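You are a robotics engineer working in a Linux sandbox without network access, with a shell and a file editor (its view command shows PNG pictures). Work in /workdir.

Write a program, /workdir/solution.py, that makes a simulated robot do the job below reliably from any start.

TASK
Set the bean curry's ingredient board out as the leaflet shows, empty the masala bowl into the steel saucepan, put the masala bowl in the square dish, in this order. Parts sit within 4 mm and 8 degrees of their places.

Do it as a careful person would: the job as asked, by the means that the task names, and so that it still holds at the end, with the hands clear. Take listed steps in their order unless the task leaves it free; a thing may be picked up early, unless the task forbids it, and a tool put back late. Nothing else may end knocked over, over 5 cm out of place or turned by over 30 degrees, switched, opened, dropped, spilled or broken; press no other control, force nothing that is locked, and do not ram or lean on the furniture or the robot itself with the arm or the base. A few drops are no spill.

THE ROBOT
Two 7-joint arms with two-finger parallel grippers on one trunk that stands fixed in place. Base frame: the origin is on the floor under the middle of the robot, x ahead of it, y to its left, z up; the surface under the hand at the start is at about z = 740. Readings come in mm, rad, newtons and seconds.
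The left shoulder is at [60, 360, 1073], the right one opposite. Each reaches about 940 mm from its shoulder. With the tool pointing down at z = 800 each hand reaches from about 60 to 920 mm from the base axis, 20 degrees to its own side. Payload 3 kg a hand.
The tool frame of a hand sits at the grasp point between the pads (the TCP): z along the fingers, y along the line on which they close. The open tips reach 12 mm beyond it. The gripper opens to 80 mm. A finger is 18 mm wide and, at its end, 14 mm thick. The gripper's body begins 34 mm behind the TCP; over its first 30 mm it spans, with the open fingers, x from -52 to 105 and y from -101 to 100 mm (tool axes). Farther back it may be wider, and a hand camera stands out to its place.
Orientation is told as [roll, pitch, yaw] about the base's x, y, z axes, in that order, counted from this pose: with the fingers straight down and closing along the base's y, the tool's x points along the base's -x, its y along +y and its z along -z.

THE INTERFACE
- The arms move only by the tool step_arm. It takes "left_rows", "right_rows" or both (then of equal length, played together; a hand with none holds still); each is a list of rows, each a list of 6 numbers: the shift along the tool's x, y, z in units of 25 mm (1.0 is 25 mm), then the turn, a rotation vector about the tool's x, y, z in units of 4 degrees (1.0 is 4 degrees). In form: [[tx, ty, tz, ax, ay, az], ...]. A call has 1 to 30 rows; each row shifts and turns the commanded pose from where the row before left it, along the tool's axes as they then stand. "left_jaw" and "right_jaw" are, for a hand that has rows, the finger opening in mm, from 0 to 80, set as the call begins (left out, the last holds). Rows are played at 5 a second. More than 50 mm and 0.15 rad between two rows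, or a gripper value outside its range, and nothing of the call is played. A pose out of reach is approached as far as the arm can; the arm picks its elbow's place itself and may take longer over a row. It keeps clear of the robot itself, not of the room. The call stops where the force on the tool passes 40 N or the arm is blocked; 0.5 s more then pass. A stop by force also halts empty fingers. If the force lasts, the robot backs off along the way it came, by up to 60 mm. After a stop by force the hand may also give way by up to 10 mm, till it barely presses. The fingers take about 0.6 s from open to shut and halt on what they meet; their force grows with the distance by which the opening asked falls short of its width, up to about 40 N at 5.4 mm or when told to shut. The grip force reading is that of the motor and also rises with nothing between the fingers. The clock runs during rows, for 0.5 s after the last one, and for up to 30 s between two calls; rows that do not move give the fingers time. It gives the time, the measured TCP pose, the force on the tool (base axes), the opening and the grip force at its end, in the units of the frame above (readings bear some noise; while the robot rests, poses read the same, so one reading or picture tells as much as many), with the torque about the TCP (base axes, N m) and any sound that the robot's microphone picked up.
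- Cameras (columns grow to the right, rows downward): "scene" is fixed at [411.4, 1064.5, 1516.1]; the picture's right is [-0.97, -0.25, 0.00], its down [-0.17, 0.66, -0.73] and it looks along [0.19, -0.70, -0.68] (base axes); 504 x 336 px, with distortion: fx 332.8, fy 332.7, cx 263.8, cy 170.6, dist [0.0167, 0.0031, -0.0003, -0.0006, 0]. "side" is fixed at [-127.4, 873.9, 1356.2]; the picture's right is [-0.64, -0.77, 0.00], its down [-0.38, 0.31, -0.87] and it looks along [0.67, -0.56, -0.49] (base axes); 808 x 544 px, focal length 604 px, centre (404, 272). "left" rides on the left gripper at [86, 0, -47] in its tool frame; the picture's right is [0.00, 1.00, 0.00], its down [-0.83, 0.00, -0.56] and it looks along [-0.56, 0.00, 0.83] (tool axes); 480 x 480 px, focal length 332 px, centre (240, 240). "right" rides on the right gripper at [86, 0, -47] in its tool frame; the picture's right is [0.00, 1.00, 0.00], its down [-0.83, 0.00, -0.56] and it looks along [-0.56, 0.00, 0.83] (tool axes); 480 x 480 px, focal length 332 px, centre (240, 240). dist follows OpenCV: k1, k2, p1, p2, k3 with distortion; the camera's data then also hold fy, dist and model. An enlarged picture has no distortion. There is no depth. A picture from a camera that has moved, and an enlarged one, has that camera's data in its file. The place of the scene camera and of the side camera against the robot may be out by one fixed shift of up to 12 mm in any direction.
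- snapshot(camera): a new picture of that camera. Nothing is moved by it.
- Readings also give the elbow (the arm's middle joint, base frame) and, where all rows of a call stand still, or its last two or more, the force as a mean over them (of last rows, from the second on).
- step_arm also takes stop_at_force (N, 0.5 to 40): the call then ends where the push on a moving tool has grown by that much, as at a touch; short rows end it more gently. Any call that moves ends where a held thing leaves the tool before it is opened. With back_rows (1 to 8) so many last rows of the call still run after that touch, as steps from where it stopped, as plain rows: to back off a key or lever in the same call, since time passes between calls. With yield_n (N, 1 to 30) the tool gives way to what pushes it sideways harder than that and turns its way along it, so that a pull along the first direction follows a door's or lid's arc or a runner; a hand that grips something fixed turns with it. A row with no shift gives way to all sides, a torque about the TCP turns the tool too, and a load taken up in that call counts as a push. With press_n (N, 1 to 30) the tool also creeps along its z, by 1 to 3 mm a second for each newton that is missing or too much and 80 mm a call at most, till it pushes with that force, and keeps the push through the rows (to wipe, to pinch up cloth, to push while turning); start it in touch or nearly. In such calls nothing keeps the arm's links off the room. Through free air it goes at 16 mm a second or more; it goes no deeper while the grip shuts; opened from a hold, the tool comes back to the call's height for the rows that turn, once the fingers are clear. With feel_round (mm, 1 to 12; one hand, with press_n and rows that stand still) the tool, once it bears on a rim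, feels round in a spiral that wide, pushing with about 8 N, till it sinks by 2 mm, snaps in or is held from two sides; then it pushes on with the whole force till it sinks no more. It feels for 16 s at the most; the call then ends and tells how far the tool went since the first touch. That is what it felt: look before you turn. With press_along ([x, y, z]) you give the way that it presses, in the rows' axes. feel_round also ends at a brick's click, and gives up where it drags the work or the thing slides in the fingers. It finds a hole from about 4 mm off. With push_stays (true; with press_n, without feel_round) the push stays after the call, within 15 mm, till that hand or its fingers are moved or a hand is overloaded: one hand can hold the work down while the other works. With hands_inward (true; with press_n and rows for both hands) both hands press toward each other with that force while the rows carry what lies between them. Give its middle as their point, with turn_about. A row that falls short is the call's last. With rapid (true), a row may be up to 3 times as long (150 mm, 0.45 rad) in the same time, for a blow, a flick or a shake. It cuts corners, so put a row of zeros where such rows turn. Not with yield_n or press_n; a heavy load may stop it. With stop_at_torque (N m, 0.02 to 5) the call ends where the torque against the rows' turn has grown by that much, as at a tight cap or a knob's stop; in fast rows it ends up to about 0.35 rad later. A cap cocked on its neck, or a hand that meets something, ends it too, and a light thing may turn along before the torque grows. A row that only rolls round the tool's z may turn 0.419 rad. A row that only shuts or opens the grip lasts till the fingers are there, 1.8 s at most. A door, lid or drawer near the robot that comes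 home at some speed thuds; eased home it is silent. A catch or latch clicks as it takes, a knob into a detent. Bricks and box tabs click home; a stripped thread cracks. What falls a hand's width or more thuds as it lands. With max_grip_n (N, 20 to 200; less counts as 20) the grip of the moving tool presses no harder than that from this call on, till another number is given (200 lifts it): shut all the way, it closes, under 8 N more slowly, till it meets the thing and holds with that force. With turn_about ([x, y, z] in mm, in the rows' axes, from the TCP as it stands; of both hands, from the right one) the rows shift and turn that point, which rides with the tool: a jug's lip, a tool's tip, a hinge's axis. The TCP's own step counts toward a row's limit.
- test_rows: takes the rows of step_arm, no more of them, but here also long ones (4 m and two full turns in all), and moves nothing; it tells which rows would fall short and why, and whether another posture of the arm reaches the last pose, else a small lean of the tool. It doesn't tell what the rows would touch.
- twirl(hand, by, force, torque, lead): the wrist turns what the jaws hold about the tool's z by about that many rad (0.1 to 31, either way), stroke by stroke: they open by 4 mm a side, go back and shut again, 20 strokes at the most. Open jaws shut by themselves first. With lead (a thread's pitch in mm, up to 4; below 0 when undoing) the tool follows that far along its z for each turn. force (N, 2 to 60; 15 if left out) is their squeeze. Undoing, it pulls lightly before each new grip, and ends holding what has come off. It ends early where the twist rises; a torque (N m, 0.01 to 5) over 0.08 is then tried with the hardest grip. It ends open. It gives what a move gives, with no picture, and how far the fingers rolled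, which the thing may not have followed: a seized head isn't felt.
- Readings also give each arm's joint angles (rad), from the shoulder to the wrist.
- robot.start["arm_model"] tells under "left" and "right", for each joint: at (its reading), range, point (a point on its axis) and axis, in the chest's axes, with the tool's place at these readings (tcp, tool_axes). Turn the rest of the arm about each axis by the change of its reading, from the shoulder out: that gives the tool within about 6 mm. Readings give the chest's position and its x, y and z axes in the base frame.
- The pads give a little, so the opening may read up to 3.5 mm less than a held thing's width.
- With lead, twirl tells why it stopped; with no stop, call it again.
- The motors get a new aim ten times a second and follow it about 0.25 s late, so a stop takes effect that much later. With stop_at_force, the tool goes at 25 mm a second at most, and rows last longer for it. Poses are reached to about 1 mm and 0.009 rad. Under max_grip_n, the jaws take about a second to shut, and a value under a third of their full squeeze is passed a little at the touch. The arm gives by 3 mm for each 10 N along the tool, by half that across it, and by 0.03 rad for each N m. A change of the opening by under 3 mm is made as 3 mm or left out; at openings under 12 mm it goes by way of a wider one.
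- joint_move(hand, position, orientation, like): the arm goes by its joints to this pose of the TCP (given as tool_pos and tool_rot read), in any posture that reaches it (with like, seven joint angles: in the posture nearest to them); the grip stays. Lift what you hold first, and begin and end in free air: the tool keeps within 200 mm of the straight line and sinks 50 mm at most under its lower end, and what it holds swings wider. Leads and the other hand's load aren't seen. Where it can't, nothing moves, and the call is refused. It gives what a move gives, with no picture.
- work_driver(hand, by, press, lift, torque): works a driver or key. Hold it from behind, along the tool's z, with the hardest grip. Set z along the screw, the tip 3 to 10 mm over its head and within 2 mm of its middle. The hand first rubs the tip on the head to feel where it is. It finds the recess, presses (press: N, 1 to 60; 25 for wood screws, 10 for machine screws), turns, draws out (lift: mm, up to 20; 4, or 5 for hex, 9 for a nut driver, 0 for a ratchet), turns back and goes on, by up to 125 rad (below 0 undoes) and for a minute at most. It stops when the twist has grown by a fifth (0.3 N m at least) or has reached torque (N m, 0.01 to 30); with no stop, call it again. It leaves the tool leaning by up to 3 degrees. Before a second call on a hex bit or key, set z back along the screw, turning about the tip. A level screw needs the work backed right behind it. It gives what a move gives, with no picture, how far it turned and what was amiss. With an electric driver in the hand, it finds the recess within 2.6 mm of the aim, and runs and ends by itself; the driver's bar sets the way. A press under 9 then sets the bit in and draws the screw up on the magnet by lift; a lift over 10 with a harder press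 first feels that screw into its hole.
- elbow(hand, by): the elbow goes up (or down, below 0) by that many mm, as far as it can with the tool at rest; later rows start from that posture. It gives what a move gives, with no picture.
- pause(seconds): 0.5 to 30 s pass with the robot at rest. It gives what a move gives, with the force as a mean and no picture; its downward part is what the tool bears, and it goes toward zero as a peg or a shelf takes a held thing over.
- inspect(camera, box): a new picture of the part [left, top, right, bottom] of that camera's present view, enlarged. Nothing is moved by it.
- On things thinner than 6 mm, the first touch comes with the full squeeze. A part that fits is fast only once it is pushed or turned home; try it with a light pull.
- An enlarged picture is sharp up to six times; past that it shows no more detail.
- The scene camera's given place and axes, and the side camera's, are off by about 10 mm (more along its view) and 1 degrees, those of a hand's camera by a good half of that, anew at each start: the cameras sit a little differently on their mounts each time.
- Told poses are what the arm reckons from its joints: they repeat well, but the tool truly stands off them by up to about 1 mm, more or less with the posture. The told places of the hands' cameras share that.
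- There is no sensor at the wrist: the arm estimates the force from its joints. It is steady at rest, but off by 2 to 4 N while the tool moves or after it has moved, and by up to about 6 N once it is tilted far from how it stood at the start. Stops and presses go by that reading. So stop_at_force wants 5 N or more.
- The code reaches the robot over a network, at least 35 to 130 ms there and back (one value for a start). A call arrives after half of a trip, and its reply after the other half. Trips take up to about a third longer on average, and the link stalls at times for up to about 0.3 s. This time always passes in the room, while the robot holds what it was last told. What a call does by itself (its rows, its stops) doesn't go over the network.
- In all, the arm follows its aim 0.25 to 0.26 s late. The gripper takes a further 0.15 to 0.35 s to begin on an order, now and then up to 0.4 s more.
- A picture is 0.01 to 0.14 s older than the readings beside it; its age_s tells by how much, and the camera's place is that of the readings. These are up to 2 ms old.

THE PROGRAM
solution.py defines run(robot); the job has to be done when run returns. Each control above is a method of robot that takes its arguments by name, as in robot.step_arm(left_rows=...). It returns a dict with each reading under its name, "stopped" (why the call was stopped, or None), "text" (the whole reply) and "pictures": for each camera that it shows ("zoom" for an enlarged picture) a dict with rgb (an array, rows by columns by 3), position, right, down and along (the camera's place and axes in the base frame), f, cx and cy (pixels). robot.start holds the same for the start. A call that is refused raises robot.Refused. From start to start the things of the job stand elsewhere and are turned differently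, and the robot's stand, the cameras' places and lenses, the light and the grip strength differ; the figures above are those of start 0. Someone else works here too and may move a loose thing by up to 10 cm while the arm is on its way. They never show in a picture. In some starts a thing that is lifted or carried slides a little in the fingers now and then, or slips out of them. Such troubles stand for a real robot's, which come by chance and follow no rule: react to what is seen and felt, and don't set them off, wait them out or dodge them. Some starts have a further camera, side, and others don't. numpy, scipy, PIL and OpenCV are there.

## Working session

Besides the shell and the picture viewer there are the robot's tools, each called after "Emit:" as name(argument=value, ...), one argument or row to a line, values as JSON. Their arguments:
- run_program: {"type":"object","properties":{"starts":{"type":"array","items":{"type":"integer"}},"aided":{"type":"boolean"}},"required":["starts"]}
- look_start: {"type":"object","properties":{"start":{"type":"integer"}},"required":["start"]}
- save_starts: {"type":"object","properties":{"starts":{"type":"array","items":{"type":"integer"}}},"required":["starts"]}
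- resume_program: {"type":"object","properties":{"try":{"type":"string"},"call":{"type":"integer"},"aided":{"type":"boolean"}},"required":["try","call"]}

Start 0 reads:
time: 0.0
left_tool_pos: [375.1, 374.6, 1148.9]
left_tool_rot: [0.0, 0.0, 0.0]
left_force: [0.0, 0.0, 0.0]
left_torque: [0.0, 0.0, 0.0]
left_opening: 80.0
left_grip_force: 0.1
left_joint angles: [0.009, -0.787, -0.042, 2.566, -0.03, 1.363, -0.016]
left_elbow: [-106.0, 365.0, 1354.1]
right_tool_pos: [484.1, -34.0, 1185.5]
right_tool_rot: [0.0, 0.0, 0.0]
right_force: [0.0, 0.0, 0.0]
right_torque: [0.0, 0.0, 0.0]
right_opening: 80.0
right_grip_force: 0.1
right_joint angles: [0.569, -0.089, 0.084, 1.878, 0.007, 1.353, 0.649]
right_elbow: [102.0, -324.9, 1395.1]
chest position: [0.1, -0.1, 1072.9]
chest axes: [[1.0, -0.0002, 0.0], [0.0002, 1.0, 0.0], [0.0, 0.0, 1.0]]
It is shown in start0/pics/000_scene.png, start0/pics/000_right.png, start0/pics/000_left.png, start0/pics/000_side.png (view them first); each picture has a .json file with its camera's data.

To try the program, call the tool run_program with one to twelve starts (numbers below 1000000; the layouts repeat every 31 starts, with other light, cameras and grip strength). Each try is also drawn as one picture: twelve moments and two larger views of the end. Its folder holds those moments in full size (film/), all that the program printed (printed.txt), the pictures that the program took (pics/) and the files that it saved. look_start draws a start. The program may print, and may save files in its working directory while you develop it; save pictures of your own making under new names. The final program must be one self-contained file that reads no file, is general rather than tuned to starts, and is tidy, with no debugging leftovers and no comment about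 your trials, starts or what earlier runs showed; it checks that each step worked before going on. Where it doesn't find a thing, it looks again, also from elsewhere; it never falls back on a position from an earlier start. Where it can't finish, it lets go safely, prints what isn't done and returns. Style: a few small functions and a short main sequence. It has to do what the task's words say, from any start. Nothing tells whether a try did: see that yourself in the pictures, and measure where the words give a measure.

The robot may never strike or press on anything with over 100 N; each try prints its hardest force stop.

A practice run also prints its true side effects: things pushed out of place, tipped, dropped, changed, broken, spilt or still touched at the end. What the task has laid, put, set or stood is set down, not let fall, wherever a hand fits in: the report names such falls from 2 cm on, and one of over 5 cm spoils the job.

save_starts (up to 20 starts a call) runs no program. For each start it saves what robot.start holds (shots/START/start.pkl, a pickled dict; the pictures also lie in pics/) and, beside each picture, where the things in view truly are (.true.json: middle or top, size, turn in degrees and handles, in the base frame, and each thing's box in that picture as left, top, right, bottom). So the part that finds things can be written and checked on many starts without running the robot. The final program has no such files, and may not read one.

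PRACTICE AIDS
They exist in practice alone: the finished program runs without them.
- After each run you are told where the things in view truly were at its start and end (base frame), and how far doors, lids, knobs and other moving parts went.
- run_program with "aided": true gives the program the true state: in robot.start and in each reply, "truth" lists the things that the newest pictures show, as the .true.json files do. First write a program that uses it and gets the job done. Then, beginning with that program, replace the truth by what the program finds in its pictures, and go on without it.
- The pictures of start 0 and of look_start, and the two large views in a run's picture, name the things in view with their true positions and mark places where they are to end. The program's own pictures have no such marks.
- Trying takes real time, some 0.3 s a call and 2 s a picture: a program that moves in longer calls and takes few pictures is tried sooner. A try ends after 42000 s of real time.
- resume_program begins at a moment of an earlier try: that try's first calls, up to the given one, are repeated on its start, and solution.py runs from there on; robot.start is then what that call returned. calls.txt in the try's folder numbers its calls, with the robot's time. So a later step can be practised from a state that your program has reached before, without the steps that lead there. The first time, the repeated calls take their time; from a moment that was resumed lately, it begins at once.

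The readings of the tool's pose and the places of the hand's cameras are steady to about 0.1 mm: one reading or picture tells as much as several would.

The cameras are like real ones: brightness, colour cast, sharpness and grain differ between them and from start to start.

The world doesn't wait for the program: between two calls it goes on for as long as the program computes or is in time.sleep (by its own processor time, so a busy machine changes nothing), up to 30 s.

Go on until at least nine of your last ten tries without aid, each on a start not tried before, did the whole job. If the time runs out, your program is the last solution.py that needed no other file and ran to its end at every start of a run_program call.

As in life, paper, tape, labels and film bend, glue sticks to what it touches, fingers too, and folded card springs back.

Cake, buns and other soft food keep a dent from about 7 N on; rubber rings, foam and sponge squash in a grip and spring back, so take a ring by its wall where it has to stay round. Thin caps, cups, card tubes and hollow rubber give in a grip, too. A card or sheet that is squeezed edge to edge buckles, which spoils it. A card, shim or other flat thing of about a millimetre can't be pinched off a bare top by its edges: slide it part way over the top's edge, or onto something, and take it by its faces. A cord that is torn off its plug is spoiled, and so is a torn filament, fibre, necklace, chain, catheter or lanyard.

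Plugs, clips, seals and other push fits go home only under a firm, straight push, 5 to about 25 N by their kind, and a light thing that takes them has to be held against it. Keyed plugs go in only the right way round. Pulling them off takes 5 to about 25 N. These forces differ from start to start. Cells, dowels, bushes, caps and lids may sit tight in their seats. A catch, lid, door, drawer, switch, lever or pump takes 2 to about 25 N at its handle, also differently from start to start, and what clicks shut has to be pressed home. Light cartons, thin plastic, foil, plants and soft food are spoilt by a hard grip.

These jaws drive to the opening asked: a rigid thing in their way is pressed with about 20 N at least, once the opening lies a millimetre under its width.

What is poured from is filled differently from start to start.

```bash
cd /workdir; ls -laR . | head -50; cat start0/pics/*.json; nproc; free -g; python3 -c "import cv2, scipy, numpy; print(cv2.__version__, scipy.__version__, numpy.__version__)"
```

```text
.:
total 16
drwxr-xr-x  4 agent agent 4096 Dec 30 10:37 .
drwxr-xr-x 22 root  root  4096 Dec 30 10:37 ..
drwxr-xr-x  2 agent agent 4096 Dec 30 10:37 pics
drwxr-xr-x  3 agent agent 4096 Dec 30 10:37 start0

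./pics:
total 8
drwxr-xr-x 2 agent agent 4096 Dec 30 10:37 .
drwxr-xr-x 4 agent agent 4096 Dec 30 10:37 ..

./start0:
total 12
drwxr-xr-x 3 agent agent 4096 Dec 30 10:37 .
drwxr-xr-x 4 agent agent 4096 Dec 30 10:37 ..
drwxr-xr-x 2 agent agent 4096 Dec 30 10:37 pics

./start0/pics:
total 1476
drwxr-xr-x 2 agent agent   4096 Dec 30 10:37 .
drwxr-xr-x 3 agent agent   4096 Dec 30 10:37 ..
-rw-r--r-- 1 agent agent    195 Jan  1  1970 000_left.json
-rw-r--r-- 1 agent agent 302368 Jan  1  1970 000_left.png
-rw-r--r-- 1 agent agent    193 Jan  1  1970 000_right.json
-rw-r--r-- 1 agent agent 300687 Jan  1  1970 000_right.png
-rw-r--r-- 1 agent agent    277 Jan  1  1970 000_scene.json
-rw-r--r-- 1 agent agent 272674 Jan  1  1970 000_scene.png
-rw-r--r-- 1 agent agent    195 Jan  1  1970 000_side.json
-rw-r--r-- 1 agent agent 603733 Jan  1  1970 000_side.png
{"position": [288.3, 374.2, 1197.2], "right": [0.0009, 1.0, -0.0011], "down": [0.8267, -0.0002, 0.5627], "along": [0.5627, -0.0014, -0.8267], "f": 332.5, "cx": 240.0, "cy": 240.0, "age_s": 0.097}{"position": [399.0, -33.6, 1230.9], "right": [-0.0006, 1.0, -0.0014], "down": [0.8271, 0.0012, 0.562], "along": [0.562, -0.0009, -0.8271], "f": 332.5, "cx": 240.0, "cy": 240.0, "age_s": 0.088}{"position": [411.4, 1064.5, 1516.1], "right": [-0.9671, -0.2544, 0.0], "down": [-0.1742, 0.6624, -0.7286], "along": [0.1854, -0.7047, -0.6849], "f": 332.8, "cx": 263.8, "cy": 170.6, "fy": 332.7, "dist": [0.0167, 0.0031, -0.0003, -0.0006, 0], "model": "radial", "age_s": 0.101}{"position": [-127.4, 873.9, 1356.2], "right": [-0.6382, -0.7698, 0.0], "down": [-0.3795, 0.3146, -0.87], "along": [0.6698, -0.5553, -0.493], "f": 603.9, "cx": 404.0, "cy": 272.0, "age_s": 0.101}2
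               total        used        free      shared  buff/cache   available
Mem:               3           0           3           0           0           3
Swap:              0           0           0
4.12.0 1.16.1 2.3.5
```

View /workdir/start0/pics/000_scene.png

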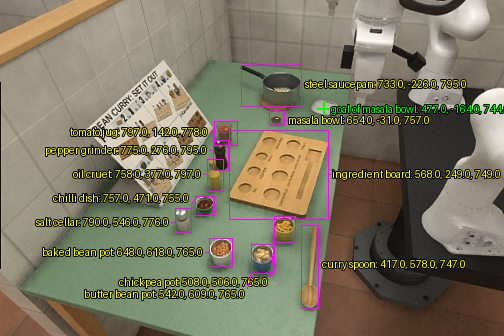

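View /workdir/start0/pics/000_right.png

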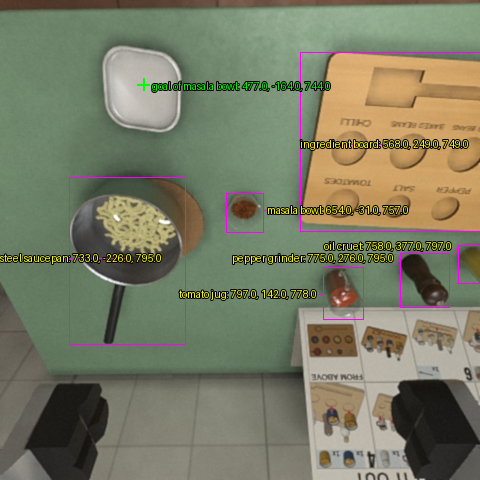

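View /workdir/start0/pics/000_left.png

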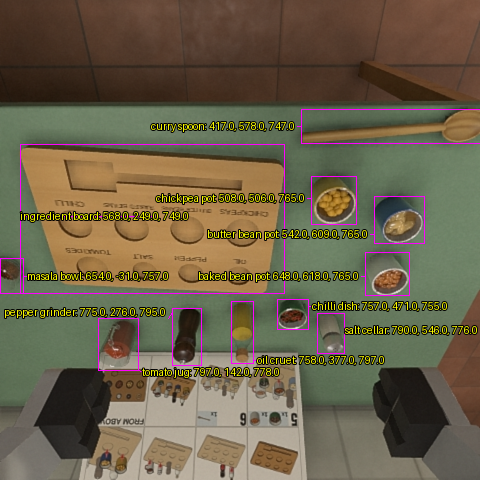

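View /workdir/start0/pics/000_side.png

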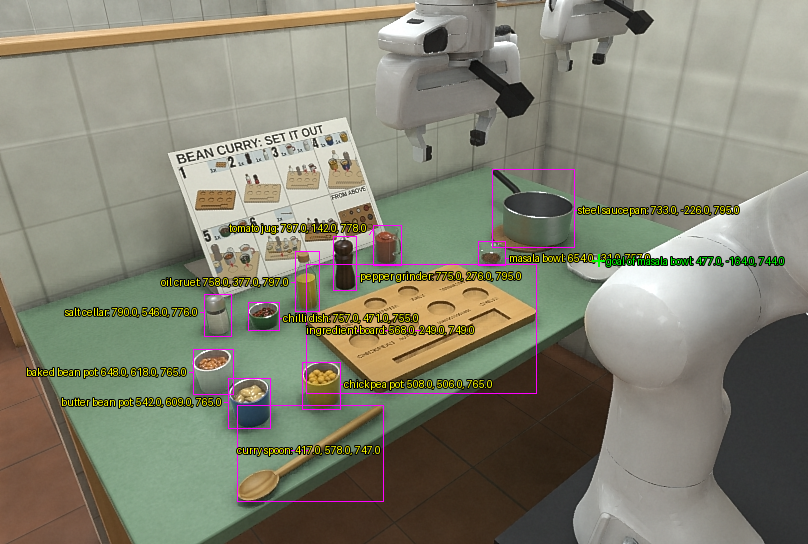

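Emit:
save_starts(
  starts=[0,1,2,3,4,5,6,7,8,9,10,11,12,13,14,15,16,17,18,19],
)

```text
shots/0: start.pkl, pics/000_scene.true.json, pics/000_right.true.json, pics/000_left.true.json, pics/000_side.true.json
shots/1: start.pkl, pics/000_scene.true.json, pics/000_right.true.json, pics/000_left.true.json, pics/000_side.true.json
shots/2: start.pkl, pics/000_scene.true.json, pics/000_right.true.json, pics/000_left.true.json, pics/000_side.true.json
shots/3: start.pkl, pics/000_scene.true.json, pics/000_right.true.json, pics/000_left.true.json, pics/000_side.true.json
shots/4: start.pkl, pics/000_scene.true.json, pics/000_right.true.json, pics/000_left.true.json, pics/000_side.true.json
shots/5: start.pkl, pics/000_scene.true.json, pics/000_right.true.json, pics/000_left.true.json, pics/000_side.true.json
shots/6: start.pkl, pics/000_scene.true.json, pics/000_right.true.json, pics/000_left.true.json, pics/000_side.true.json
shots/7: start.pkl, pics/000_scene.true.json, pics/000_right.true.json, pics/000_left.true.json, pics/000_side.true.json
shots/8: start.pkl, pics/000_scene.true.json, pics/000_right.true.json, pics/000_left.true.json, pics/000_side.true.json
shots/9: start.pkl, pics/000_scene.true.json, pics/000_right.true.json, pics/000_left.true.json, pics/000_side.true.json
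shots/10: start.pkl, pics/000_scene.true.json, pics/000_right.true.json, pics/000_left.true.json, pics/000_side.true.json
shots/11: start.pkl, pics/000_scene.true.json, pics/000_right.true.json, pics/000_left.true.json, pics/000_side.true.json
shots/12: start.pkl, pics/000_scene.true.json, pics/000_right.true.json, pics/000_left.true.json, pics/000_side.true.json
shots/13: start.pkl, pics/000_scene.true.json, pics/000_right.true.json, pics/000_left.true.json, pics/000_side.true.json
shots/14: start.pkl, pics/000_scene.true.json, pics/000_right.true.json, pics/000_left.true.json, pics/000_side.true.json
shots/15: start.pkl, pics/000_scene.true.json, pics/000_right.true.json, pics/000_left.true.json, pics/000_side.true.json
shots/16: start.pkl, pics/000_scene.true.json, pics/000_right.true.json, pics/000_left.true.json, pics/000_side.true.json
shots/17: start.pkl, pics/000_scene.true.json, pics/000_right.true.json, pics/000_left.true.json, pics/000_side.true.json
shots/18: start.pkl, pics/000_scene.true.json, pics/000_right.true.json, pics/000_left.true.json, pics/000_side.true.json
shots/19: start.pkl, pics/000_scene.true.json, pics/000_right.true.json, pics/000_left.true.json, pics/000_side.true.json
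```

```bash
cd /workdir; ls -R shots | head -40
```

```text
shots:
0
1
10
11
12
13
14
15
16
17
18
19
2
3
4
5
6
7
8
9

shots/0:
pics
start.pkl

shots/0/pics:
000_left.json
000_left.png
000_left.true.json
000_right.json
000_right.png
000_right.true.json
000_scene.json
000_scene.png
000_scene.true.json
000_side.json
000_side.png
000_side.true.json
```

Emit:
save_starts(
  starts=[20,21,22,23,24,25,26,27,28,29,30],
)

```text
shots/20: start.pkl, pics/000_scene.true.json, pics/000_right.true.json, pics/000_left.true.json, pics/000_side.true.json
shots/21: start.pkl, pics/000_scene.true.json, pics/000_right.true.json, pics/000_left.true.json, pics/000_side.true.json
shots/22: start.pkl, pics/000_scene.true.json, pics/000_right.true.json, pics/000_left.true.json, pics/000_side.true.json
shots/23: start.pkl, pics/000_scene.true.json, pics/000_right.true.json, pics/000_left.true.json, pics/000_side.true.json
shots/24: start.pkl, pics/000_scene.true.json, pics/000_right.true.json, pics/000_left.true.json, pics/000_side.true.json
shots/25: start.pkl, pics/000_scene.true.json, pics/000_right.true.json, pics/000_left.true.json, pics/000_side.true.json
shots/26: start.pkl, pics/000_scene.true.json, pics/000_right.true.json, pics/000_left.true.json, pics/000_side.true.json
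shots/27: start.pkl, pics/000_scene.true.json, pics/000_right.true.json, pics/000_left.true.json, pics/000_side.true.json
shots/28: start.pkl, pics/000_scene.true.json, pics/000_right.true.json, pics/000_left.true.json, pics/000_side.true.json
shots/29: start.pkl, pics/000_scene.true.json, pics/000_right.true.json, pics/000_left.true.json, pics/000_side.true.json
shots/30: start.pkl, pics/000_scene.true.json, pics/000_right.true.json, pics/000_left.true.json, pics/000_side.true.json
```

```bash
cd /workdir; cat shots/0/pics/000_scene.true.json; echo; cat shots/0/pics/000_right.true.json; echo; python3 -c "
import pickle
s=pickle.load(open('shots/0/start.pkl','rb'))
for k,v in s.items():
    if k=='pictures':
        for c,p in v.items(): print(c,{a:(b if a!='rgb' else b.shape) for a,b in p.items()})
    else: print(k,v)
"
```

```text
{"time_s": 0.0, "things": [{"name": "ingredient board", "centre": [568.0, 249.0, 749.0], "size": [360.0, 244.0, 18.0], "yaw": -94.0, "tilt": 0, "foot_top_z": [740.0, 758.0], "box": [229, 130, 328, 219]}, {"name": "curry spoon", "centre": [417.0, 578.0, 747.0], "size": [240.0, 42.0, 14.0], "yaw": 94.0, "tilt": 0, "foot_top_z": [740.0, 754.0], "box": [301, 225, 318, 308]}, {"name": "oil cruet", "centre": [758.0, 377.0, 797.0], "size": [40.0, 40.0, 114.0], "yaw": -7.0, "tilt": 0, "foot_top_z": [740.0, 854.0], "box": [207, 159, 223, 191]}, {"name": "pepper grinder", "centre": [775.0, 276.0, 795.0], "size": [41.0, 41.0, 111.0], "yaw": -3.0, "tilt": 0, "foot_top_z": [740.0, 851.0], "box": [213, 140, 228, 170]}, {"name": "salt cellar", "centre": [790.0, 546.0, 776.0], "size": [39.0, 39.0, 72.0], "yaw": -102.0, "tilt": 0, "foot_top_z": [740.0, 812.0], "box": [175, 208, 191, 232]}, {"name": "tomato jug", "centre": [797.0, 142.0, 778.0], "size": [78.0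, 56.0, 75.0], "yaw": -179.0, "tilt": 0, "foot_top_z": [740.0, 815.0], "box": [214, 121, 237, 145]}, {"name": "chickpea pot", "centre": [508.0, 506.0, 765.0], "size": [58.0, 58.0, 50.0], "yaw": -135.0, "tilt": 0, "foot_top_z": [740.0, 790.0], "box": [274, 216, 295, 242]}, {"name": "butter bean pot", "centre": [542.0, 609.0, 765.0], "size": [58.0, 58.0, 50.0], "yaw": -118.0, "tilt": 0, "foot_top_z": [740.0, 790.0], "box": [251, 244, 274, 273]}, {"name": "baked bean pot", "centre": [648.0, 618.0, 765.0], "size": [58.0, 58.0, 50.0], "yaw": -63.0, "tilt": 0, "foot_top_z": [740.0, 790.0], "box": [209, 238, 232, 266]}, {"name": "chilli dish", "centre": [757.0, 471.0, 755.0], "size": [56.0, 56.0, 30.0], "yaw": 178.0, "tilt": 0, "foot_top_z": [740.0, 770.0], "box": [195, 196, 214, 215]}, {"name": "masala bowl", "centre": [654.0, -31.0, 757.0], "size": [58.0, 57.0, 35.0], "yaw": 20.0, "tilt": 0, "foot_top_z": [740.0, 775.0], "box": [269, 111, 284, 125]}, {"name": "steel saucepan", "centre": [733.0, -226.0, 795.0], "size": [292.0, 162.0, 95.0], "yaw": -19.0, "tilt": 0, "foot_top_z": [748.0, 843.0], "box": [241, 65, 301, 106]}, {"name": "saucer", "top": [477.0, -164.0, 744.0], "size": [92.0, 92.0], "yaw": -99.0}]}
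{"time_s": 0.0, "things": [{"name": "ingredient board", "centre": [568.0, 249.0, 749.0], "size": [360.0, 244.0, 18.0], "yaw": -94.0, "tilt": 0, "foot_top_z": [740.0, 758.0], "box": [300, 52, 480, 231]}, {"name": "curry spoon", "centre": [417.0, 578.0, 747.0], "size": [240.0, 42.0, 14.0], "yaw": 94.0, "tilt": 0, "foot_top_z": [740.0, 754.0]}, {"name": "oil cruet", "centre": [758.0, 377.0, 797.0], "size": [40.0, 40.0, 114.0], "yaw": -7.0, "tilt": 0, "foot_top_z": [740.0, 854.0], "box": [458, 245, 480, 283]}, {"name": "pepper grinder", "centre": [775.0, 276.0, 795.0], "size": [41.0, 41.0, 111.0], "yaw": -3.0, "tilt": 0, "foot_top_z": [740.0, 851.0], "box": [400, 253, 449, 307]}, {"name": "salt cellar", "centre": [790.0, 546.0, 776.0], "size": [39.0, 39.0, 72.0], "yaw": -102.0, "tilt": 0, "foot_top_z": [740.0, 812.0]}, {"name": "tomato jug", "centre": [797.0, 142.0, 778.0], "size": [78.0, 56.0, 75.0], "yaw": -179.0, "tilt": 0, "foot_top_z": [740.0, 815.0], "box": [323, 267, 363, 319]}, {"name": "chickpea pot", "centre": [508.0, 506.0, 765.0], "size": [58.0, 58.0, 50.0], "yaw": -135.0, "tilt": 0, "foot_top_z": [740.0, 790.0]}, {"name": "butter bean pot", "centre": [542.0, 609.0, 765.0], "size": [58.0, 58.0, 50.0], "yaw": -118.0, "tilt": 0, "foot_top_z": [740.0, 790.0]}, {"name": "baked bean pot", "centre": [648.0, 618.0, 765.0], "size": [58.0, 58.0, 50.0], "yaw": -63.0, "tilt": 0, "foot_top_z": [740.0, 790.0]}, {"name": "chilli dish", "centre": [757.0, 471.0, 755.0], "size": [56.0, 56.0, 30.0], "yaw": 178.0, "tilt": 0, "foot_top_z": [740.0, 770.0]}, {"name": "masala bowl", "centre": [654.0, -31.0, 757.0], "size": [58.0, 57.0, 35.0], "yaw": 20.0, "tilt": 0, "foot_top_z": [740.0, 775.0], "box": [226, 193, 263, 232]}, {"name": "steel saucepan", "centre": [733.0, -226.0, 795.0],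 "size": [292.0, 162.0, 95.0], "yaw": -19.0, "tilt": 0, "foot_top_z": [748.0, 843.0], "box": [69, 177, 185, 344]}, {"name": "saucer", "top": [477.0, -164.0, 744.0], "size": [92.0, 92.0], "yaw": -99.0}]}
stopped None
text time: 0.0
left_tool_pos: [375.1, 374.6, 1148.9]
left_tool_rot: [0.0, 0.0, 0.0]
left_force: [0.0, 0.0, 0.0]
left_torque: [0.0, 0.0, 0.0]
left_opening: 80.0
left_grip_force: 0.1
left_joint angles: [0.009, -0.787, -0.042, 2.566, -0.03, 1.363, -0.016]
left_elbow: [-106.0, 365.0, 1354.1]
right_tool_pos: [484.1, -34.0, 1185.5]
right_tool_rot: [0.0, 0.0, 0.0]
right_force: [0.0, 0.0, 0.0]
right_torque: [0.0, 0.0, 0.0]
right_opening: 80.0
right_grip_force: 0.1
right_joint angles: [0.569, -0.089, 0.084, 1.878, 0.007, 1.353, 0.649]
right_elbow: [102.0, -324.9, 1395.1]
chest position: [0.1, -0.1, 1072.9]
chest axes: [[1.0, -0.0002, 0.0], [0.0002, 1.0, 0.0], [0.0, 0.0, 1.0]]
time 0.0
left_tool_pos [375.1, 374.6, 1148.9]
left_tool_rot [0.0, 0.0, 0.0]
left_force [0.0, 0.0, 0.0]
left_torque [0.0, 0.0, 0.0]
left_opening 80.0
left_grip_force 0.1
left_joint angles [0.009, -0.787, -0.042, 2.566, -0.03, 1.363, -0.016]
left_elbow [-106.0, 365.0, 1354.1]
right_tool_pos [484.1, -34.0, 1185.5]
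right_tool_rot [0.0, 0.0, 0.0]
right_force [0.0, 0.0, 0.0]
right_torque [0.0, 0.0, 0.0]
right_opening 80.0
right_grip_force 0.1
right_joint angles [0.569, -0.089, 0.084, 1.878, 0.007, 1.353, 0.649]
right_elbow [102.0, -324.9, 1395.1]
chest position [0.1, -0.1, 1072.9]
chest axes [[1.0, -0.0002, 0.0], [0.0002, 1.0, 0.0], [0.0, 0.0, 1.0]]
scene {'position': array([ 411.4, 1064.5, 1516.1]), 'right': array([-0.9671, -0.2544,  0.    ]), 'down': array([-0.1742,  0.6624, -0.7286]), 'along': array([ 0.1854, -0.7047, -0.6849]), 'f': 332.8, 'cx': 263.8, 'cy': 170.6, 'fy': 332.7, 'dist': array([ 0.0167,  0.0031, -0.0003, -0.0006,  0.    ]), 'model': 'radial', 'age_s': 0.101, 'rgb': (336, 504, 3)}
right {'position': array([ 399. ,  -33.6, 1230.9]), 'right': array([-6.0e-04,  1.0e+00, -1.4e-03]), 'down': array([0.8271, 0.0012, 0.562 ]), 'along': array([ 0.562 , -0.0009, -0.8271]), 'f': 332.5, 'cx': 240.0, 'cy': 240.0, 'age_s': 0.088, 'rgb': (480, 480, 3)}
left {'position': array([ 288.3,  374.2, 1197.2]), 'right': array([ 9.0e-04,  1.0e+00, -1.1e-03]), 'down': array([ 8.267e-01, -2.000e-04,  5.627e-01]), 'along': array([ 0.5627, -0.0014, -0.8267]), 'f': 332.5, 'cx': 240.0, 'cy': 240.0, 'age_s': 0.097, 'rgb': (480, 480, 3)}
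side {'position': array([-127.4,  873.9, 1356.2]), 'right': array([-0.6382, -0.7698,  0.    ]), 'down': array([-0.3795,  0.3146, -0.87  ]), 'along': array([ 0.6698, -0.5553, -0.493 ]), 'f': 603.9, 'cx': 404.0, 'cy': 272.0, 'age_s': 0.101, 'rgb': (544, 808, 3)}
arm_model {'left': {'at': [0.00785, -0.78732, -0.04154, 2.56528, -0.03019, 1.36293, -0.01588], 'range': [[-2.86234, 2.86234], [-1.72788, 1.72788], [-2.86234, 2.86234], [0.10472, 3.03687], [-2.86234, 2.86234], [-0.57596, 3.12414], [-3.64774, 2.07694]], 'point': [[60.0, 360.0, 0.0], [60.0, 360.0, 0.0], [-163.9, 361.8, 223.0], [-105.7, 364.7, 281.4], [287.0, 373.2, 283.0], [287.0, 373.2, 283.0], [375.0, 374.5, 176.0]], 'axis': [[0.0, 0.0, -1.0], [0.0079, 1.0, 0.0], [0.7085, -0.0056, -0.7057], [-0.0214, 0.9993, -0.0294], [-0.9784, -0.0149, 0.206], [-0.0152, 0.9999, 0.0001], [-0.0005, -0.0001, 1.0]], 'slides': [False, False, False, False, False, False, False], 'tcp': [375.1, 374.5, 76.0], 'tool_axes': [[-1.0, 0.0006, -0.0005], [0.0006, 1.0, 0.0001], [0.0005, 0.0001, -1.0]]}, 'right': {'at': [0.56863, -0.08884, 0.08325, 1.8778, 0.00768, 1.35246, 0.64926], 'range': [[-2.86234, 2.86234], [-1.72788, 1.72788], [-2.86234, 2.86234], [0.10472, 3.03687], [-2.86234, 2.86234], [-0.57596, 3.12414], [-3.64774, 2.07694]], 'point': [[60.0, -360.0, 0.0], [60.0, -360.0, 0.0], [36.4, -375.1, 314.8], [101.7, -325.2, 322.0], [414.0, -87.0, 319.3], [414.0, -87.0, 319.3], [484.0, -33.8, 212.3]], 'axis': [[0.0, 0.0, 1.0], [-0.5385, 0.8426, 0.0], [-0.0747, -0.0477, 0.9961], [-0.6065, 0.7951, -0.0074], [0.7772, 0.5908, -0.2168], [-0.6051, 0.7961, 0.0001], [-0.0003, -0.0001, -1.0]], 'slides': [False, False, False, False, False, False, False], 'tcp': [484.0, -33.8, 112.3], 'tool_axes': [[-1.0, -0.0006, 0.0003], [-0.0006, 1.0, -0.0001], [-0.0003,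 -0.0001, -1.0]]}}
```

```bash
cd /workdir; ls; python3 - <<'E'
import json,pickle
for s in range(31):
    t=json.load(open(f'shots/{s}/pics/000_scene.true.json'))['things']
    st=pickle.load(open(f'shots/{s}/start.pkl','rb'))
    print(s,list(st['pictures']),st['left_tool_pos'],st['right_tool_pos'],st['left_tool_rot'],st['chest position'])
    for a in t:
        print('   ',a['name'],a.get('centre',a.get('top')),a['size'],a['yaw'],a.get('foot_top_z'))
    if s>5: break
E
```

```text
pics
shots
start0
0 ['scene', 'right', 'left', 'side'] [375.1, 374.6, 1148.9] [484.1, -34.0, 1185.5] [0.0, 0.0, 0.0] [0.1, -0.1, 1072.9]
    ingredient board [568.0, 249.0, 749.0] [360.0, 244.0, 18.0] -94.0 [740.0, 758.0]
    curry spoon [417.0, 578.0, 747.0] [240.0, 42.0, 14.0] 94.0 [740.0, 754.0]
    oil cruet [758.0, 377.0, 797.0] [40.0, 40.0, 114.0] -7.0 [740.0, 854.0]
    pepper grinder [775.0, 276.0, 795.0] [41.0, 41.0, 111.0] -3.0 [740.0, 851.0]
    salt cellar [790.0, 546.0, 776.0] [39.0, 39.0, 72.0] -102.0 [740.0, 812.0]
    tomato jug [797.0, 142.0, 778.0] [78.0, 56.0, 75.0] -179.0 [740.0, 815.0]
    chickpea pot [508.0, 506.0, 765.0] [58.0, 58.0, 50.0] -135.0 [740.0, 790.0]
    butter bean pot [542.0, 609.0, 765.0] [58.0, 58.0, 50.0] -118.0 [740.0, 790.0]
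    baked bean pot [648.0, 618.0, 765.0] [58.0, 58.0, 50.0] -63.0 [740.0, 790.0]
    chilli dish [757.0, 471.0, 755.0] [56.0, 56.0, 30.0] 178.0 [740.0, 770.0]
    masala bowl [654.0, -31.0, 757.0] [58.0, 57.0, 35.0] 20.0 [740.0, 775.0]
    steel saucepan [733.0, -226.0, 795.0] [292.0, 162.0, 95.0] -19.0 [748.0, 843.0]
    saucer [477.0, -164.0, 744.0] [92.0, 92.0] -99.0 None
1 ['scene', 'right', 'left', 'side'] [483.5, 278.3, 1192.2] [661.1, -227.3, 1179.1] [0.0, 0.0, 0.0] [0.1, 0.1, 1072.9]
    ingredient board [570.0, -6.0, 749.0] [360.0, 244.0, 18.0] 92.0 [740.0, 758.0]
    curry spoon [648.0, 262.0, 747.0] [240.0, 42.0, 14.0] 21.0 [740.0, 754.0]
    oil cruet [781.0, 25.0, 797.0] [40.0, 40.0, 114.0] 99.0 [740.0, 854.0]
    pepper grinder [812.0, 245.0, 795.0] [41.0, 41.0, 111.0] -72.0 [740.0, 851.0]
    salt cellar [592.0, 449.0, 776.0] [39.0, 39.0, 72.0] 98.0 [740.0, 812.0]
    tomato jug [800.0, -134.0, 778.0] [78.0, 56.0, 75.0] -63.0 [740.0, 815.0]
    chickpea pot [458.0, 531.0, 765.0] [58.0, 58.0, 50.0] -177.0 [740.0, 790.0]
    butter bean pot [457.0, 307.0, 765.0] [58.0, 58.0, 50.0] 180.0 [740.0, 790.0]
    baked bean pot [597.0, 381.0, 765.0] [58.0, 58.0, 50.0] 179.0 [740.0, 790.0]
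    chilli dish [487.0, 426.0, 755.0] [56.0, 56.0, 30.0] -104.0 [740.0, 770.0]
    masala bowl [472.0, -249.0, 757.0] [58.0, 57.0, 35.0] -80.0 [740.0, 775.0]
    steel saucepan [709.0, -357.0, 796.0] [292.0, 162.0, 95.0] 164.0 [738.0, 853.0]
    saucer [471.0, -376.0, 744.0] [92.0, 92.0] -96.0 None
    cork mat [652.0, -308.0, 744.0] [160.0, 160.0, 8.0] -91.0 [740.0, 748.0]
2 ['scene', 'right', 'left', 'side'] [438.8, 379.8, 1128.8] [600.7, -75.2, 1201.7] [0.0, 0.0, 0.0] [0.1, 0.0, 1073.2]
    ingredient board [594.0, 163.0, 749.0] [360.0, 244.0, 18.0] -91.0 [740.0, 758.0]
    curry spoon [536.0, 397.0, 747.0] [240.0, 42.0, 14.0] -5.0 [740.0, 754.0]
    oil cruet [694.0, 462.0, 797.0] [40.0, 40.0, 114.0] 6.0 [740.0, 854.0]
    pepper grinder [494.0, 653.0, 795.0] [41.0, 41.0, 111.0] 23.0 [740.0, 851.0]
    salt cellar [490.0, 474.0, 776.0] [39.0, 39.0, 72.0] 59.0 [740.0, 812.0]
    tomato jug [788.0, 280.0, 778.0] [78.0, 56.0, 75.0] -135.0 [740.0, 815.0]
    chickpea pot [672.0, 556.0, 765.0] [58.0, 58.0, 50.0] -120.0 [740.0, 790.0]
    butter bean pot [399.0, 254.0, 765.0] [58.0, 58.0, 50.0] 100.0 [740.0, 790.0]
    baked bean pot [795.0, 452.0, 765.0] [58.0, 58.0, 50.0] 86.0 [740.0, 790.0]
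    chilli dish [555.0, 566.0, 755.0] [56.0, 56.0, 30.0] -154.0 [740.0, 770.0]
    masala bowl [501.0, -93.0, 757.0] [58.0, 57.0, 35.0] -86.0 [740.0, 775.0]
    steel saucepan [738.0, -172.0, 795.0] [292.0, 162.0, 95.0] -19.0 [748.0, 843.0]
    saucer [487.0, -261.0, 744.0] [92.0, 92.0] -68.0 None
3 ['scene', 'right', 'left', 'side'] [490.8, 265.7, 1121.8] [498.6, -185.2, 1174.3] [0.0, -0.002, -0.002] [-0.0, -0.1, 1072.9]
    ingredient board [536.0, 10.0, 749.0] [360.0, 244.0, 18.0] -90.0 [740.0, 758.0]
    curry spoon [519.0, 229.0, 747.0] [240.0, 42.0, 14.0] 0.0 [740.0, 754.0]
    oil cruet [718.0, 131.0, 797.0] [40.0, 40.0, 114.0] 172.0 [740.0, 854.0]
    pepper grinder [643.0, 486.0, 795.0] [41.0, 41.0, 111.0] 51.0 [740.0, 851.0]
    salt cellar [706.0, 252.0, 776.0] [39.0, 39.0, 72.0] 48.0 [740.0, 812.0]
    tomato jug [743.0, -43.0, 778.0] [78.0, 56.0, 75.0] -97.0 [740.0, 815.0]
    chickpea pot [607.0, 408.0, 765.0] [58.0, 58.0, 50.0] 170.0 [740.0, 790.0]
    butter bean pot [402.0, 351.0, 765.0] [58.0, 58.0, 50.0] -112.0 [740.0, 790.0]
    baked bean pot [585.0, 320.0, 765.0] [58.0, 58.0, 50.0] 82.0 [740.0, 790.0]
    chilli dish [421.0, 494.0, 755.0] [56.0, 56.0, 30.0] -68.0 [740.0, 770.0]
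    masala bowl [352.0, -86.0, 757.0] [58.0, 57.0, 35.0] 0.0 [740.0, 775.0]
    steel saucepan [793.0, -273.0, 787.0] [292.0, 162.0, 95.0] -99.0 [740.0, 835.0]
    saucer [428.0, -313.0, 744.0] [92.0, 92.0] -167.0 None
4 ['scene', 'right', 'left', 'side'] [458.3, 400.8, 1182.4] [609.8, -101.3, 1186.7] [0.0, 0.0, 0.0] [0.3, 0.0, 1072.9]
    ingredient board [586.0, 110.0, 749.0] [360.0, 244.0, 18.0] -90.0 [740.0, 758.0]
    curry spoon [553.0, 357.0, 747.0] [240.0, 42.0, 14.0] -4.0 [740.0, 754.0]
    oil cruet [521.0, 499.0, 797.0] [40.0, 40.0, 114.0] 118.0 [740.0, 854.0]
    pepper grinder [422.0, 229.0, 795.0] [41.0, 41.0, 111.0] -34.0 [740.0, 851.0]
    salt cellar [724.0, 350.0, 776.0] [39.0, 39.0, 72.0] 91.0 [740.0, 812.0]
    tomato jug [776.0, 81.0, 778.0] [78.0, 56.0, 75.0] 7.0 [740.0, 815.0]
    chickpea pot [693.0, 563.0, 765.0] [58.0, 58.0, 50.0] 85.0 [740.0, 790.0]
    butter bean pot [577.0, 604.0, 765.0] [58.0, 58.0, 50.0] 40.0 [740.0, 790.0]
    baked bean pot [818.0, 485.0, 765.0] [58.0, 58.0, 50.0] -48.0 [740.0, 790.0]
    chilli dish [442.0, 507.0, 755.0] [56.0, 56.0, 30.0] -85.0 [740.0, 770.0]
    masala bowl [418.0, 111.0, 757.0] [58.0, 57.0, 35.0] -176.0 [740.0, 775.0]
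    steel saucepan [760.0, -285.0, 795.0] [292.0, 162.0, 95.0] -33.0 [747.0, 843.0]
    saucer [465.0, -246.0, 744.0] [92.0, 92.0] 31.0 None
5 ['scene', 'right', 'left', 'side'] [533.5, 373.7, 1183.9] [648.7, -188.5, 1180.4] [0.0, 0.0, 0.0] [-0.1, 0.1, 1072.9]
    ingredient board [667.0, 63.0, 749.0] [360.0, 244.0, 18.0] -89.0 [740.0, 758.0]
    curry spoon [565.0, 289.0, 747.0] [240.0, 42.0, 14.0] 3.0 [740.0, 754.0]
    oil cruet [736.0, 531.0, 797.0] [40.0, 40.0, 114.0] -10.0 [740.0, 854.0]
    pepper grinder [878.0, 203.0, 795.0] [41.0, 41.0, 111.0] 172.0 [740.0, 851.0]
    salt cellar [631.0, 372.0, 776.0] [39.0, 39.0, 72.0] 117.0 [740.0, 812.0]
    tomato jug [853.0, 52.0, 778.0] [78.0, 56.0, 75.0] 103.0 [740.0, 815.0]
    chickpea pot [748.0, 303.0, 765.0] [58.0, 58.0, 50.0] -68.0 [740.0, 790.0]
    butter bean pot [539.0, 374.0, 765.0] [58.0, 58.0, 50.0] -61.0 [740.0, 790.0]
    baked bean pot [869.0, 439.0, 765.0] [58.0, 58.0, 50.0] -140.0 [740.0, 790.0]
    chilli dish [621.0, 490.0, 755.0] [56.0, 56.0, 30.0] 151.0 [740.0, 770.0]
    masala bowl [508.0, -213.0, 757.0] [58.0, 57.0, 35.0] -45.0 [740.0, 775.0]
    steel saucepan [778.0, -366.0, 795.0] [292.0, 162.0, 95.0] -83.0 [747.0, 843.0]
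    saucer [549.0, -363.0, 744.0] [92.0, 92.0] -92.0 None
6 ['scene', 'right', 'left', 'side'] [439.3, 329.0, 1096.5] [623.1, -106.3, 1166.9] [0.0, 0.0, 0.0] [-0.0, 0.0, 1073.1]
    ingredient board [594.0, 151.0, 749.0] [360.0, 244.0, 18.0] -90.0 [740.0, 758.0]
    curry spoon [534.0, 404.0, 747.0] [240.0, 42.0, 14.0] -3.0 [740.0, 754.0]
    oil cruet [802.0, 53.0, 797.0] [40.0, 40.0, 114.0] -63.0 [740.0, 854.0]
    pepper grinder [530.0, 588.0, 795.0] [41.0, 41.0, 111.0] 99.0 [740.0, 851.0]
    salt cellar [803.0, 592.0, 776.0] [39.0, 39.0, 72.0] 177.0 [740.0, 812.0]
    tomato jug [816.0, 294.0, 778.0] [78.0, 56.0, 75.0] 61.0 [740.0, 815.0]
    chickpea pot [567.0, 671.0, 765.0] [58.0, 58.0, 50.0] 138.0 [740.0, 790.0]
    butter bean pot [509.0, 509.0, 765.0] [58.0, 58.0, 50.0] -79.0 [740.0, 790.0]
    baked bean pot [769.0, 410.0, 765.0] [58.0, 58.0, 50.0] 48.0 [740.0, 790.0]
    chilli dish [666.0, 507.0, 755.0] [56.0, 56.0, 30.0] -89.0 [740.0, 770.0]
    masala bowl [516.0, -92.0, 757.0] [58.0, 57.0, 35.0] 152.0 [740.0, 775.0]
    steel saucepan [736.0, -250.0, 790.0] [292.0, 162.0, 95.0] -8.0 [727.0, 853.0]
    saucer [483.0, -225.0, 744.0] [92.0, 92.0] -116.0 None
    cork mat [659.0, -146.0, 744.0] [160.0, 160.0, 8.0] -84.0 [740.0, 748.0]
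```

```bash
cd /workdir; mkdir -p v; python3 - <<'E'
import json,pickle,cv2,numpy as np
for g in range(8):
    rows=[]
    for s in range(4*g,min(31,4*g+4)):
        st=pickle.load(open(f'shots/{s}/start.pkl','rb'))
        P=st['pictures']
        ims=[P['right']['rgb'],P['left']['rgb']]
        sd=P['side']['rgb'] if 'side' in P else P['scene']['rgb']
        sd=cv2.resize(sd,(713,480))
        r=np.hstack(ims+[sd]).copy()
        cv2.putText(r,str(s),(5,25),0,0.9,(255,255,0),2)
        rows.append(r)
    cv2.imwrite(f'v/ov{g}.png',np.vstack(rows)[:,:,::-1])
names=set()
for s in range(31):
    t=json.load(open(f'shots/{s}/pics/000_scene.true.json'))['things']
    st=pickle.load(open(f'shots/{s}/start.pkl','rb'))
    d={a['name']:a for a in t}
    names|=set(d)
    print(s,len(st['pictures']),[ (k[:5],d[k].get('centre',d[k].get('top')),d[k]['yaw'],d[k].get('tilt')) for k in ['ingredient board','steel saucepan','masala bowl','saucer','curry spoon'] if k in d],[k for k in d if k in('cork mat',)], len(d))
print(names)
E
```

```text
0 4 [('ingre', [568.0, 249.0, 749.0], -94.0, 0), ('steel', [733.0, -226.0, 795.0], -19.0, 0), ('masal', [654.0, -31.0, 757.0], 20.0, 0), ('sauce', [477.0, -164.0, 744.0], -99.0, None), ('curry', [417.0, 578.0, 747.0], 94.0, 0)] [] 13
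1 4 [('ingre', [570.0, -6.0, 749.0], 92.0, 0), ('steel', [709.0, -357.0, 796.0], 164.0, 4), ('masal', [472.0, -249.0, 757.0], -80.0, 0), ('sauce', [471.0, -376.0, 744.0], -96.0, None), ('curry', [648.0, 262.0, 747.0], 21.0, 0)] ['cork mat'] 14
2 4 [('ingre', [594.0, 163.0, 749.0], -91.0, 0), ('steel', [738.0, -172.0, 795.0], -19.0, 0), ('masal', [501.0, -93.0, 757.0], -86.0, 0), ('sauce', [487.0, -261.0, 744.0], -68.0, None), ('curry', [536.0, 397.0, 747.0], -5.0, 0)] [] 13
3 4 [('ingre', [536.0, 10.0, 749.0], -90.0, 0), ('steel', [793.0, -273.0, 787.0], -99.0, 0), ('masal', [352.0, -86.0, 757.0], 0.0, 0), ('sauce', [428.0, -313.0, 744.0], -167.0, None), ('curry', [519.0, 229.0, 747.0], 0.0, 0)] [] 13
4 4 [('ingre', [586.0, 110.0, 749.0], -90.0, 0), ('steel', [760.0, -285.0, 795.0], -33.0, 0), ('masal', [418.0, 111.0, 757.0], -176.0, 0), ('sauce', [465.0, -246.0, 744.0], 31.0, None), ('curry', [553.0, 357.0, 747.0], -4.0, 0)] [] 13
5 4 [('ingre', [667.0, 63.0, 749.0], -89.0, 0), ('steel', [778.0, -366.0, 795.0], -83.0, 0), ('masal', [508.0, -213.0, 757.0], -45.0, 0), ('sauce', [549.0, -363.0, 744.0], -92.0, None), ('curry', [565.0, 289.0, 747.0], 3.0, 0)] [] 13
6 4 [('ingre', [594.0, 151.0, 749.0], -90.0, 0), ('steel', [736.0, -250.0, 790.0], -8.0, 6), ('masal', [516.0, -92.0, 757.0], 152.0, 0), ('sauce', [483.0, -225.0, 744.0], -116.0, None), ('curry', [534.0, 404.0, 747.0], -3.0, 0)] ['cork mat'] 14
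7 4 [('ingre', [544.0, -11.0, 749.0], -92.0, 0), ('steel', [760.0, -415.0, 795.0], -121.0, 0), ('masal', [467.0, -284.0, 757.0], 8.0, 0), ('sauce', [466.0, -459.0, 744.0], -75.0, None), ('curry', [420.0, 350.0, 747.0], 108.0, 0)] [] 14
8 4 [('ingre', [676.0, -61.0, 749.0], -89.0, 0), ('steel', [864.0, -492.0, 788.0], -74.0, 6), ('masal', [553.0, -346.0, 757.0], -113.0, 0), ('sauce', [565.0, -466.0, 744.0], -96.0, None), ('curry', [688.0, 170.0, 747.0], -3.0, 0)] [] 13
9 4 [('ingre', [625.0, 117.0, 749.0], -89.0, 0), ('steel', [848.0, -326.0, 788.0], -65.0, 6), ('masal', [554.0, -132.0, 757.0], -160.0, 0), ('sauce', [520.0, -258.0, 744.0], -85.0, None), ('curry', [591.0, 353.0, 747.0], 2.0, 0)] ['cork mat'] 15
10 4 [('ingre', [651.0, 149.0, 749.0], -89.0, 0), ('steel', [827.0, -180.0, 795.0], -12.0, 0), ('masal', [550.0, -103.0, 757.0], 28.0, 0), ('sauce', [528.0, -237.0, 744.0], -106.0, None), ('curry', [632.0, 383.0, 747.0], -3.0, 0)] ['cork mat'] 14
11 4 [('ingre', [599.0, 19.0, 749.0], -92.0, 0), ('steel', [787.0, -347.0, 792.0], -89.0, 6), ('masal', [492.0, -252.0, 757.0], -154.0, 0), ('sauce', [523.0, -368.0, 744.0], -97.0, None), ('curry', [626.0, 238.0, 747.0], 0.0, 0)] ['cork mat'] 15
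12 4 [('ingre', [639.0, 10.0, 749.0], -95.0, 0), ('steel', [897.0, -370.0, 788.0], -33.0, 6), ('masal', [522.0, -250.0, 757.0], 78.0, 0), ('sauce', [570.0, -417.0, 744.0], -80.0, None), ('curry', [626.0, 238.0, 747.0], 0.0, 0)] ['cork mat'] 15
13 4 [('ingre', [516.0, 111.0, 749.0], -95.0, 0), ('steel', [674.0, -247.0, 798.0], 176.0, 5), ('masal', [374.0, -145.0, 757.0], -96.0, 0), ('sauce', [443.0, -254.0, 744.0], -103.0, None), ('curry', [526.0, 338.0, 747.0], 0.0, 0)] [] 13
14 4 [('ingre', [630.0, 120.0, 749.0], -91.0, 0), ('steel', [837.0, -285.0, 787.0], 10.0, 6), ('masal', [581.0, -117.0, 757.0], -86.0, 0), ('sauce', [505.0, -273.0, 744.0], -94.0, None), ('curry', [624.0, 345.0, 747.0], 0.0, 0)] ['cork mat'] 15
15 4 [('ingre', [636.0, 60.0, 749.0], -90.0, 0), ('steel', [811.0, -276.0, 795.0], -27.0, 0), ('masal', [547.0, -235.0, 757.0], -122.0, 0), ('sauce', [555.0, -351.0, 744.0], -90.0, None), ('curry', [612.0, 287.0, 747.0], 3.0, 0)] [] 13
16 4 [('ingre', [646.0, 66.0, 749.0], -89.0, 0), ('steel', [850.0, -320.0, 789.0], -4.0, 7), ('masal', [568.0, -219.0, 757.0], -91.0, 0), ('sauce', [539.0, -359.0, 744.0], -69.0, None), ('curry', [626.0, 288.0, 747.0], 0.0, 0)] ['cork mat'] 14
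17 4 [('ingre', [541.0, 5.0, 749.0], -92.0, 0), ('steel', [841.0, -371.0, 787.0], -15.0, 6), ('masal', [437.0, -244.0, 757.0], -64.0, 0), ('sauce', [514.0, -386.0, 744.0], -80.0, None), ('curry', [600.0, 238.0, 747.0], 0.0, 0)] [] 13
18 4 [('ingre', [516.0, 116.0, 749.0], -92.0, 0), ('steel', [660.0, -246.0, 795.0], -22.0, 0), ('masal', [417.0, -120.0, 757.0], -112.0, 0), ('sauce', [418.0, -277.0, 744.0], -104.0, None), ('curry', [526.0, 338.0, 747.0], 0.0, 0)] [] 13
19 4 [('ingre', [565.0, -61.0, 749.0], -87.0, 0), ('steel', [662.0, -474.0, 795.0], -56.0, 0), ('masal', [362.0, -240.0, 757.0], -136.0, 0), ('sauce', [414.0, -435.0, 744.0], -103.0, None), ('curry', [506.0, 180.0, 747.0], -7.0, 0)] ['cork mat'] 14
20 4 [('ingre', [543.0, 24.0, 749.0], -85.0, 0), ('steel', [727.0, -399.0, 789.0], -99.0, 8), ('masal', [468.0, -251.0, 757.0], 111.0, 0), ('sauce', [528.0, -421.0, 744.0], -126.0, None), ('curry', [562.0, 284.0, 747.0], -9.0, 0)] ['cork mat'] 14
21 4 [('ingre', [586.0, -40.0, 749.0], -90.0, 0), ('steel', [724.0, -427.0, 795.0], -22.0, 0), ('masal', [476.0, -281.0, 757.0], 15.0, 0), ('sauce', [486.0, -421.0, 744.0], -82.0, None), ('curry', [563.0, 219.0, 747.0], -19.0, 0)] ['cork mat'] 15
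22 4 [('ingre', [559.0, -58.0, 749.0], -86.0, 0), ('steel', [679.0, -461.0, 795.0], -82.0, 0), ('masal', [481.0, -346.0, 757.0], -143.0, 0), ('sauce', [474.0, -468.0, 744.0], -84.0, None), ('curry', [566.0, 176.0, 747.0], -1.0, 0)] ['cork mat'] 15
23 4 [('ingre', [594.0, 50.0, 749.0], -83.0, 0), ('steel', [812.0, -333.0, 787.0], -33.0, 9), ('masal', [509.0, -241.0, 757.0], 102.0, 0), ('sauce', [494.0, -378.0, 744.0], -105.0, None), ('curry', [641.0, 281.0, 747.0], 0.0, 0)] ['cork mat'] 15
24 4 [('ingre', [602.0, 101.0, 749.0], -92.0, 0), ('steel', [811.0, -313.0, 791.0], 8.0, 5), ('masal', [532.0, -173.0, 757.0], 113.0, 0), ('sauce', [519.0, -309.0, 744.0], -91.0, None), ('curry', [700.0, 340.0, 747.0], 4.0, 0)] ['cork mat'] 15
25 4 [('ingre', [586.0, 10.0, 749.0], -90.0, 0), ('steel', [812.0, -357.0, 787.0], 3.0, 4), ('masal', [578.0, -228.0, 757.0], 103.0, 0), ('sauce', [472.0, -345.0, 744.0], -98.0, None), ('curry', [561.0, 233.0, 747.0], 0.0, 0)] [] 13
26 4 [('ingre', [586.0, 66.0, 749.0], -90.0, 0), ('steel', [747.0, -251.0, 795.0], -15.0, 0), ('masal', [486.0, -236.0, 757.0], 25.0, 0), ('sauce', [487.0, -364.0, 744.0], -121.0, None), ('curry', [576.0, 288.0, 747.0], 0.0, 0)] ['cork mat'] 14
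27 4 [('ingre', [541.0, 148.0, 749.0], -87.0, 0), ('steel', [727.0, -251.0, 794.0], -106.0, 5), ('masal', [453.0, -138.0, 757.0], -39.0, 0), ('sauce', [462.0, -271.0, 744.0], -98.0, None), ('curry', [726.0, 467.0, 747.0], 84.0, 0)] [] 13
28 4 [('ingre', [610.0, 66.0, 749.0], -89.0, 0), ('steel', [825.0, -313.0, 792.0], 10.0, 6), ('masal', [568.0, -203.0, 757.0], -39.0, 0), ('sauce', [553.0, -374.0, 744.0], -98.0, None), ('curry', [630.0, 299.0, 747.0], 1.0, 0)] ['cork mat'] 15
29 4 [('ingre', [545.0, 60.0, 749.0], -93.0, 0), ('steel', [785.0, -369.0, 788.0], -40.0, 5), ('masal', [545.0, -196.0, 757.0], 60.0, 0), ('sauce', [509.0, -362.0, 744.0], -76.0, None), ('curry', [576.0, 288.0, 747.0], 0.0, 0)] ['cork mat'] 14
30 4 [('ingre', [586.0, 110.0, 749.0], -90.0, 0), ('steel', [713.0, -244.0, 795.0], -41.0, 0), ('masal', [475.0, -157.0, 757.0], -118.0, 0), ('sauce', [469.0, -290.0, 744.0], -94.0, None), ('curry', [602.0, 355.0, 747.0], -6.0, 0)] ['cork mat'] 14
{'pepper grinder', 'leaflet', 'tomato jug', 'oil cruet', 'curry spoon', 'butter bean pot', 'masala bowl', 'baked bean pot', 'chickpea pot', 'cork mat', 'salt cellar', 'square dish', 'ingredient board', 'chilli dish', 'saucer', 'steel saucepan'}
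```

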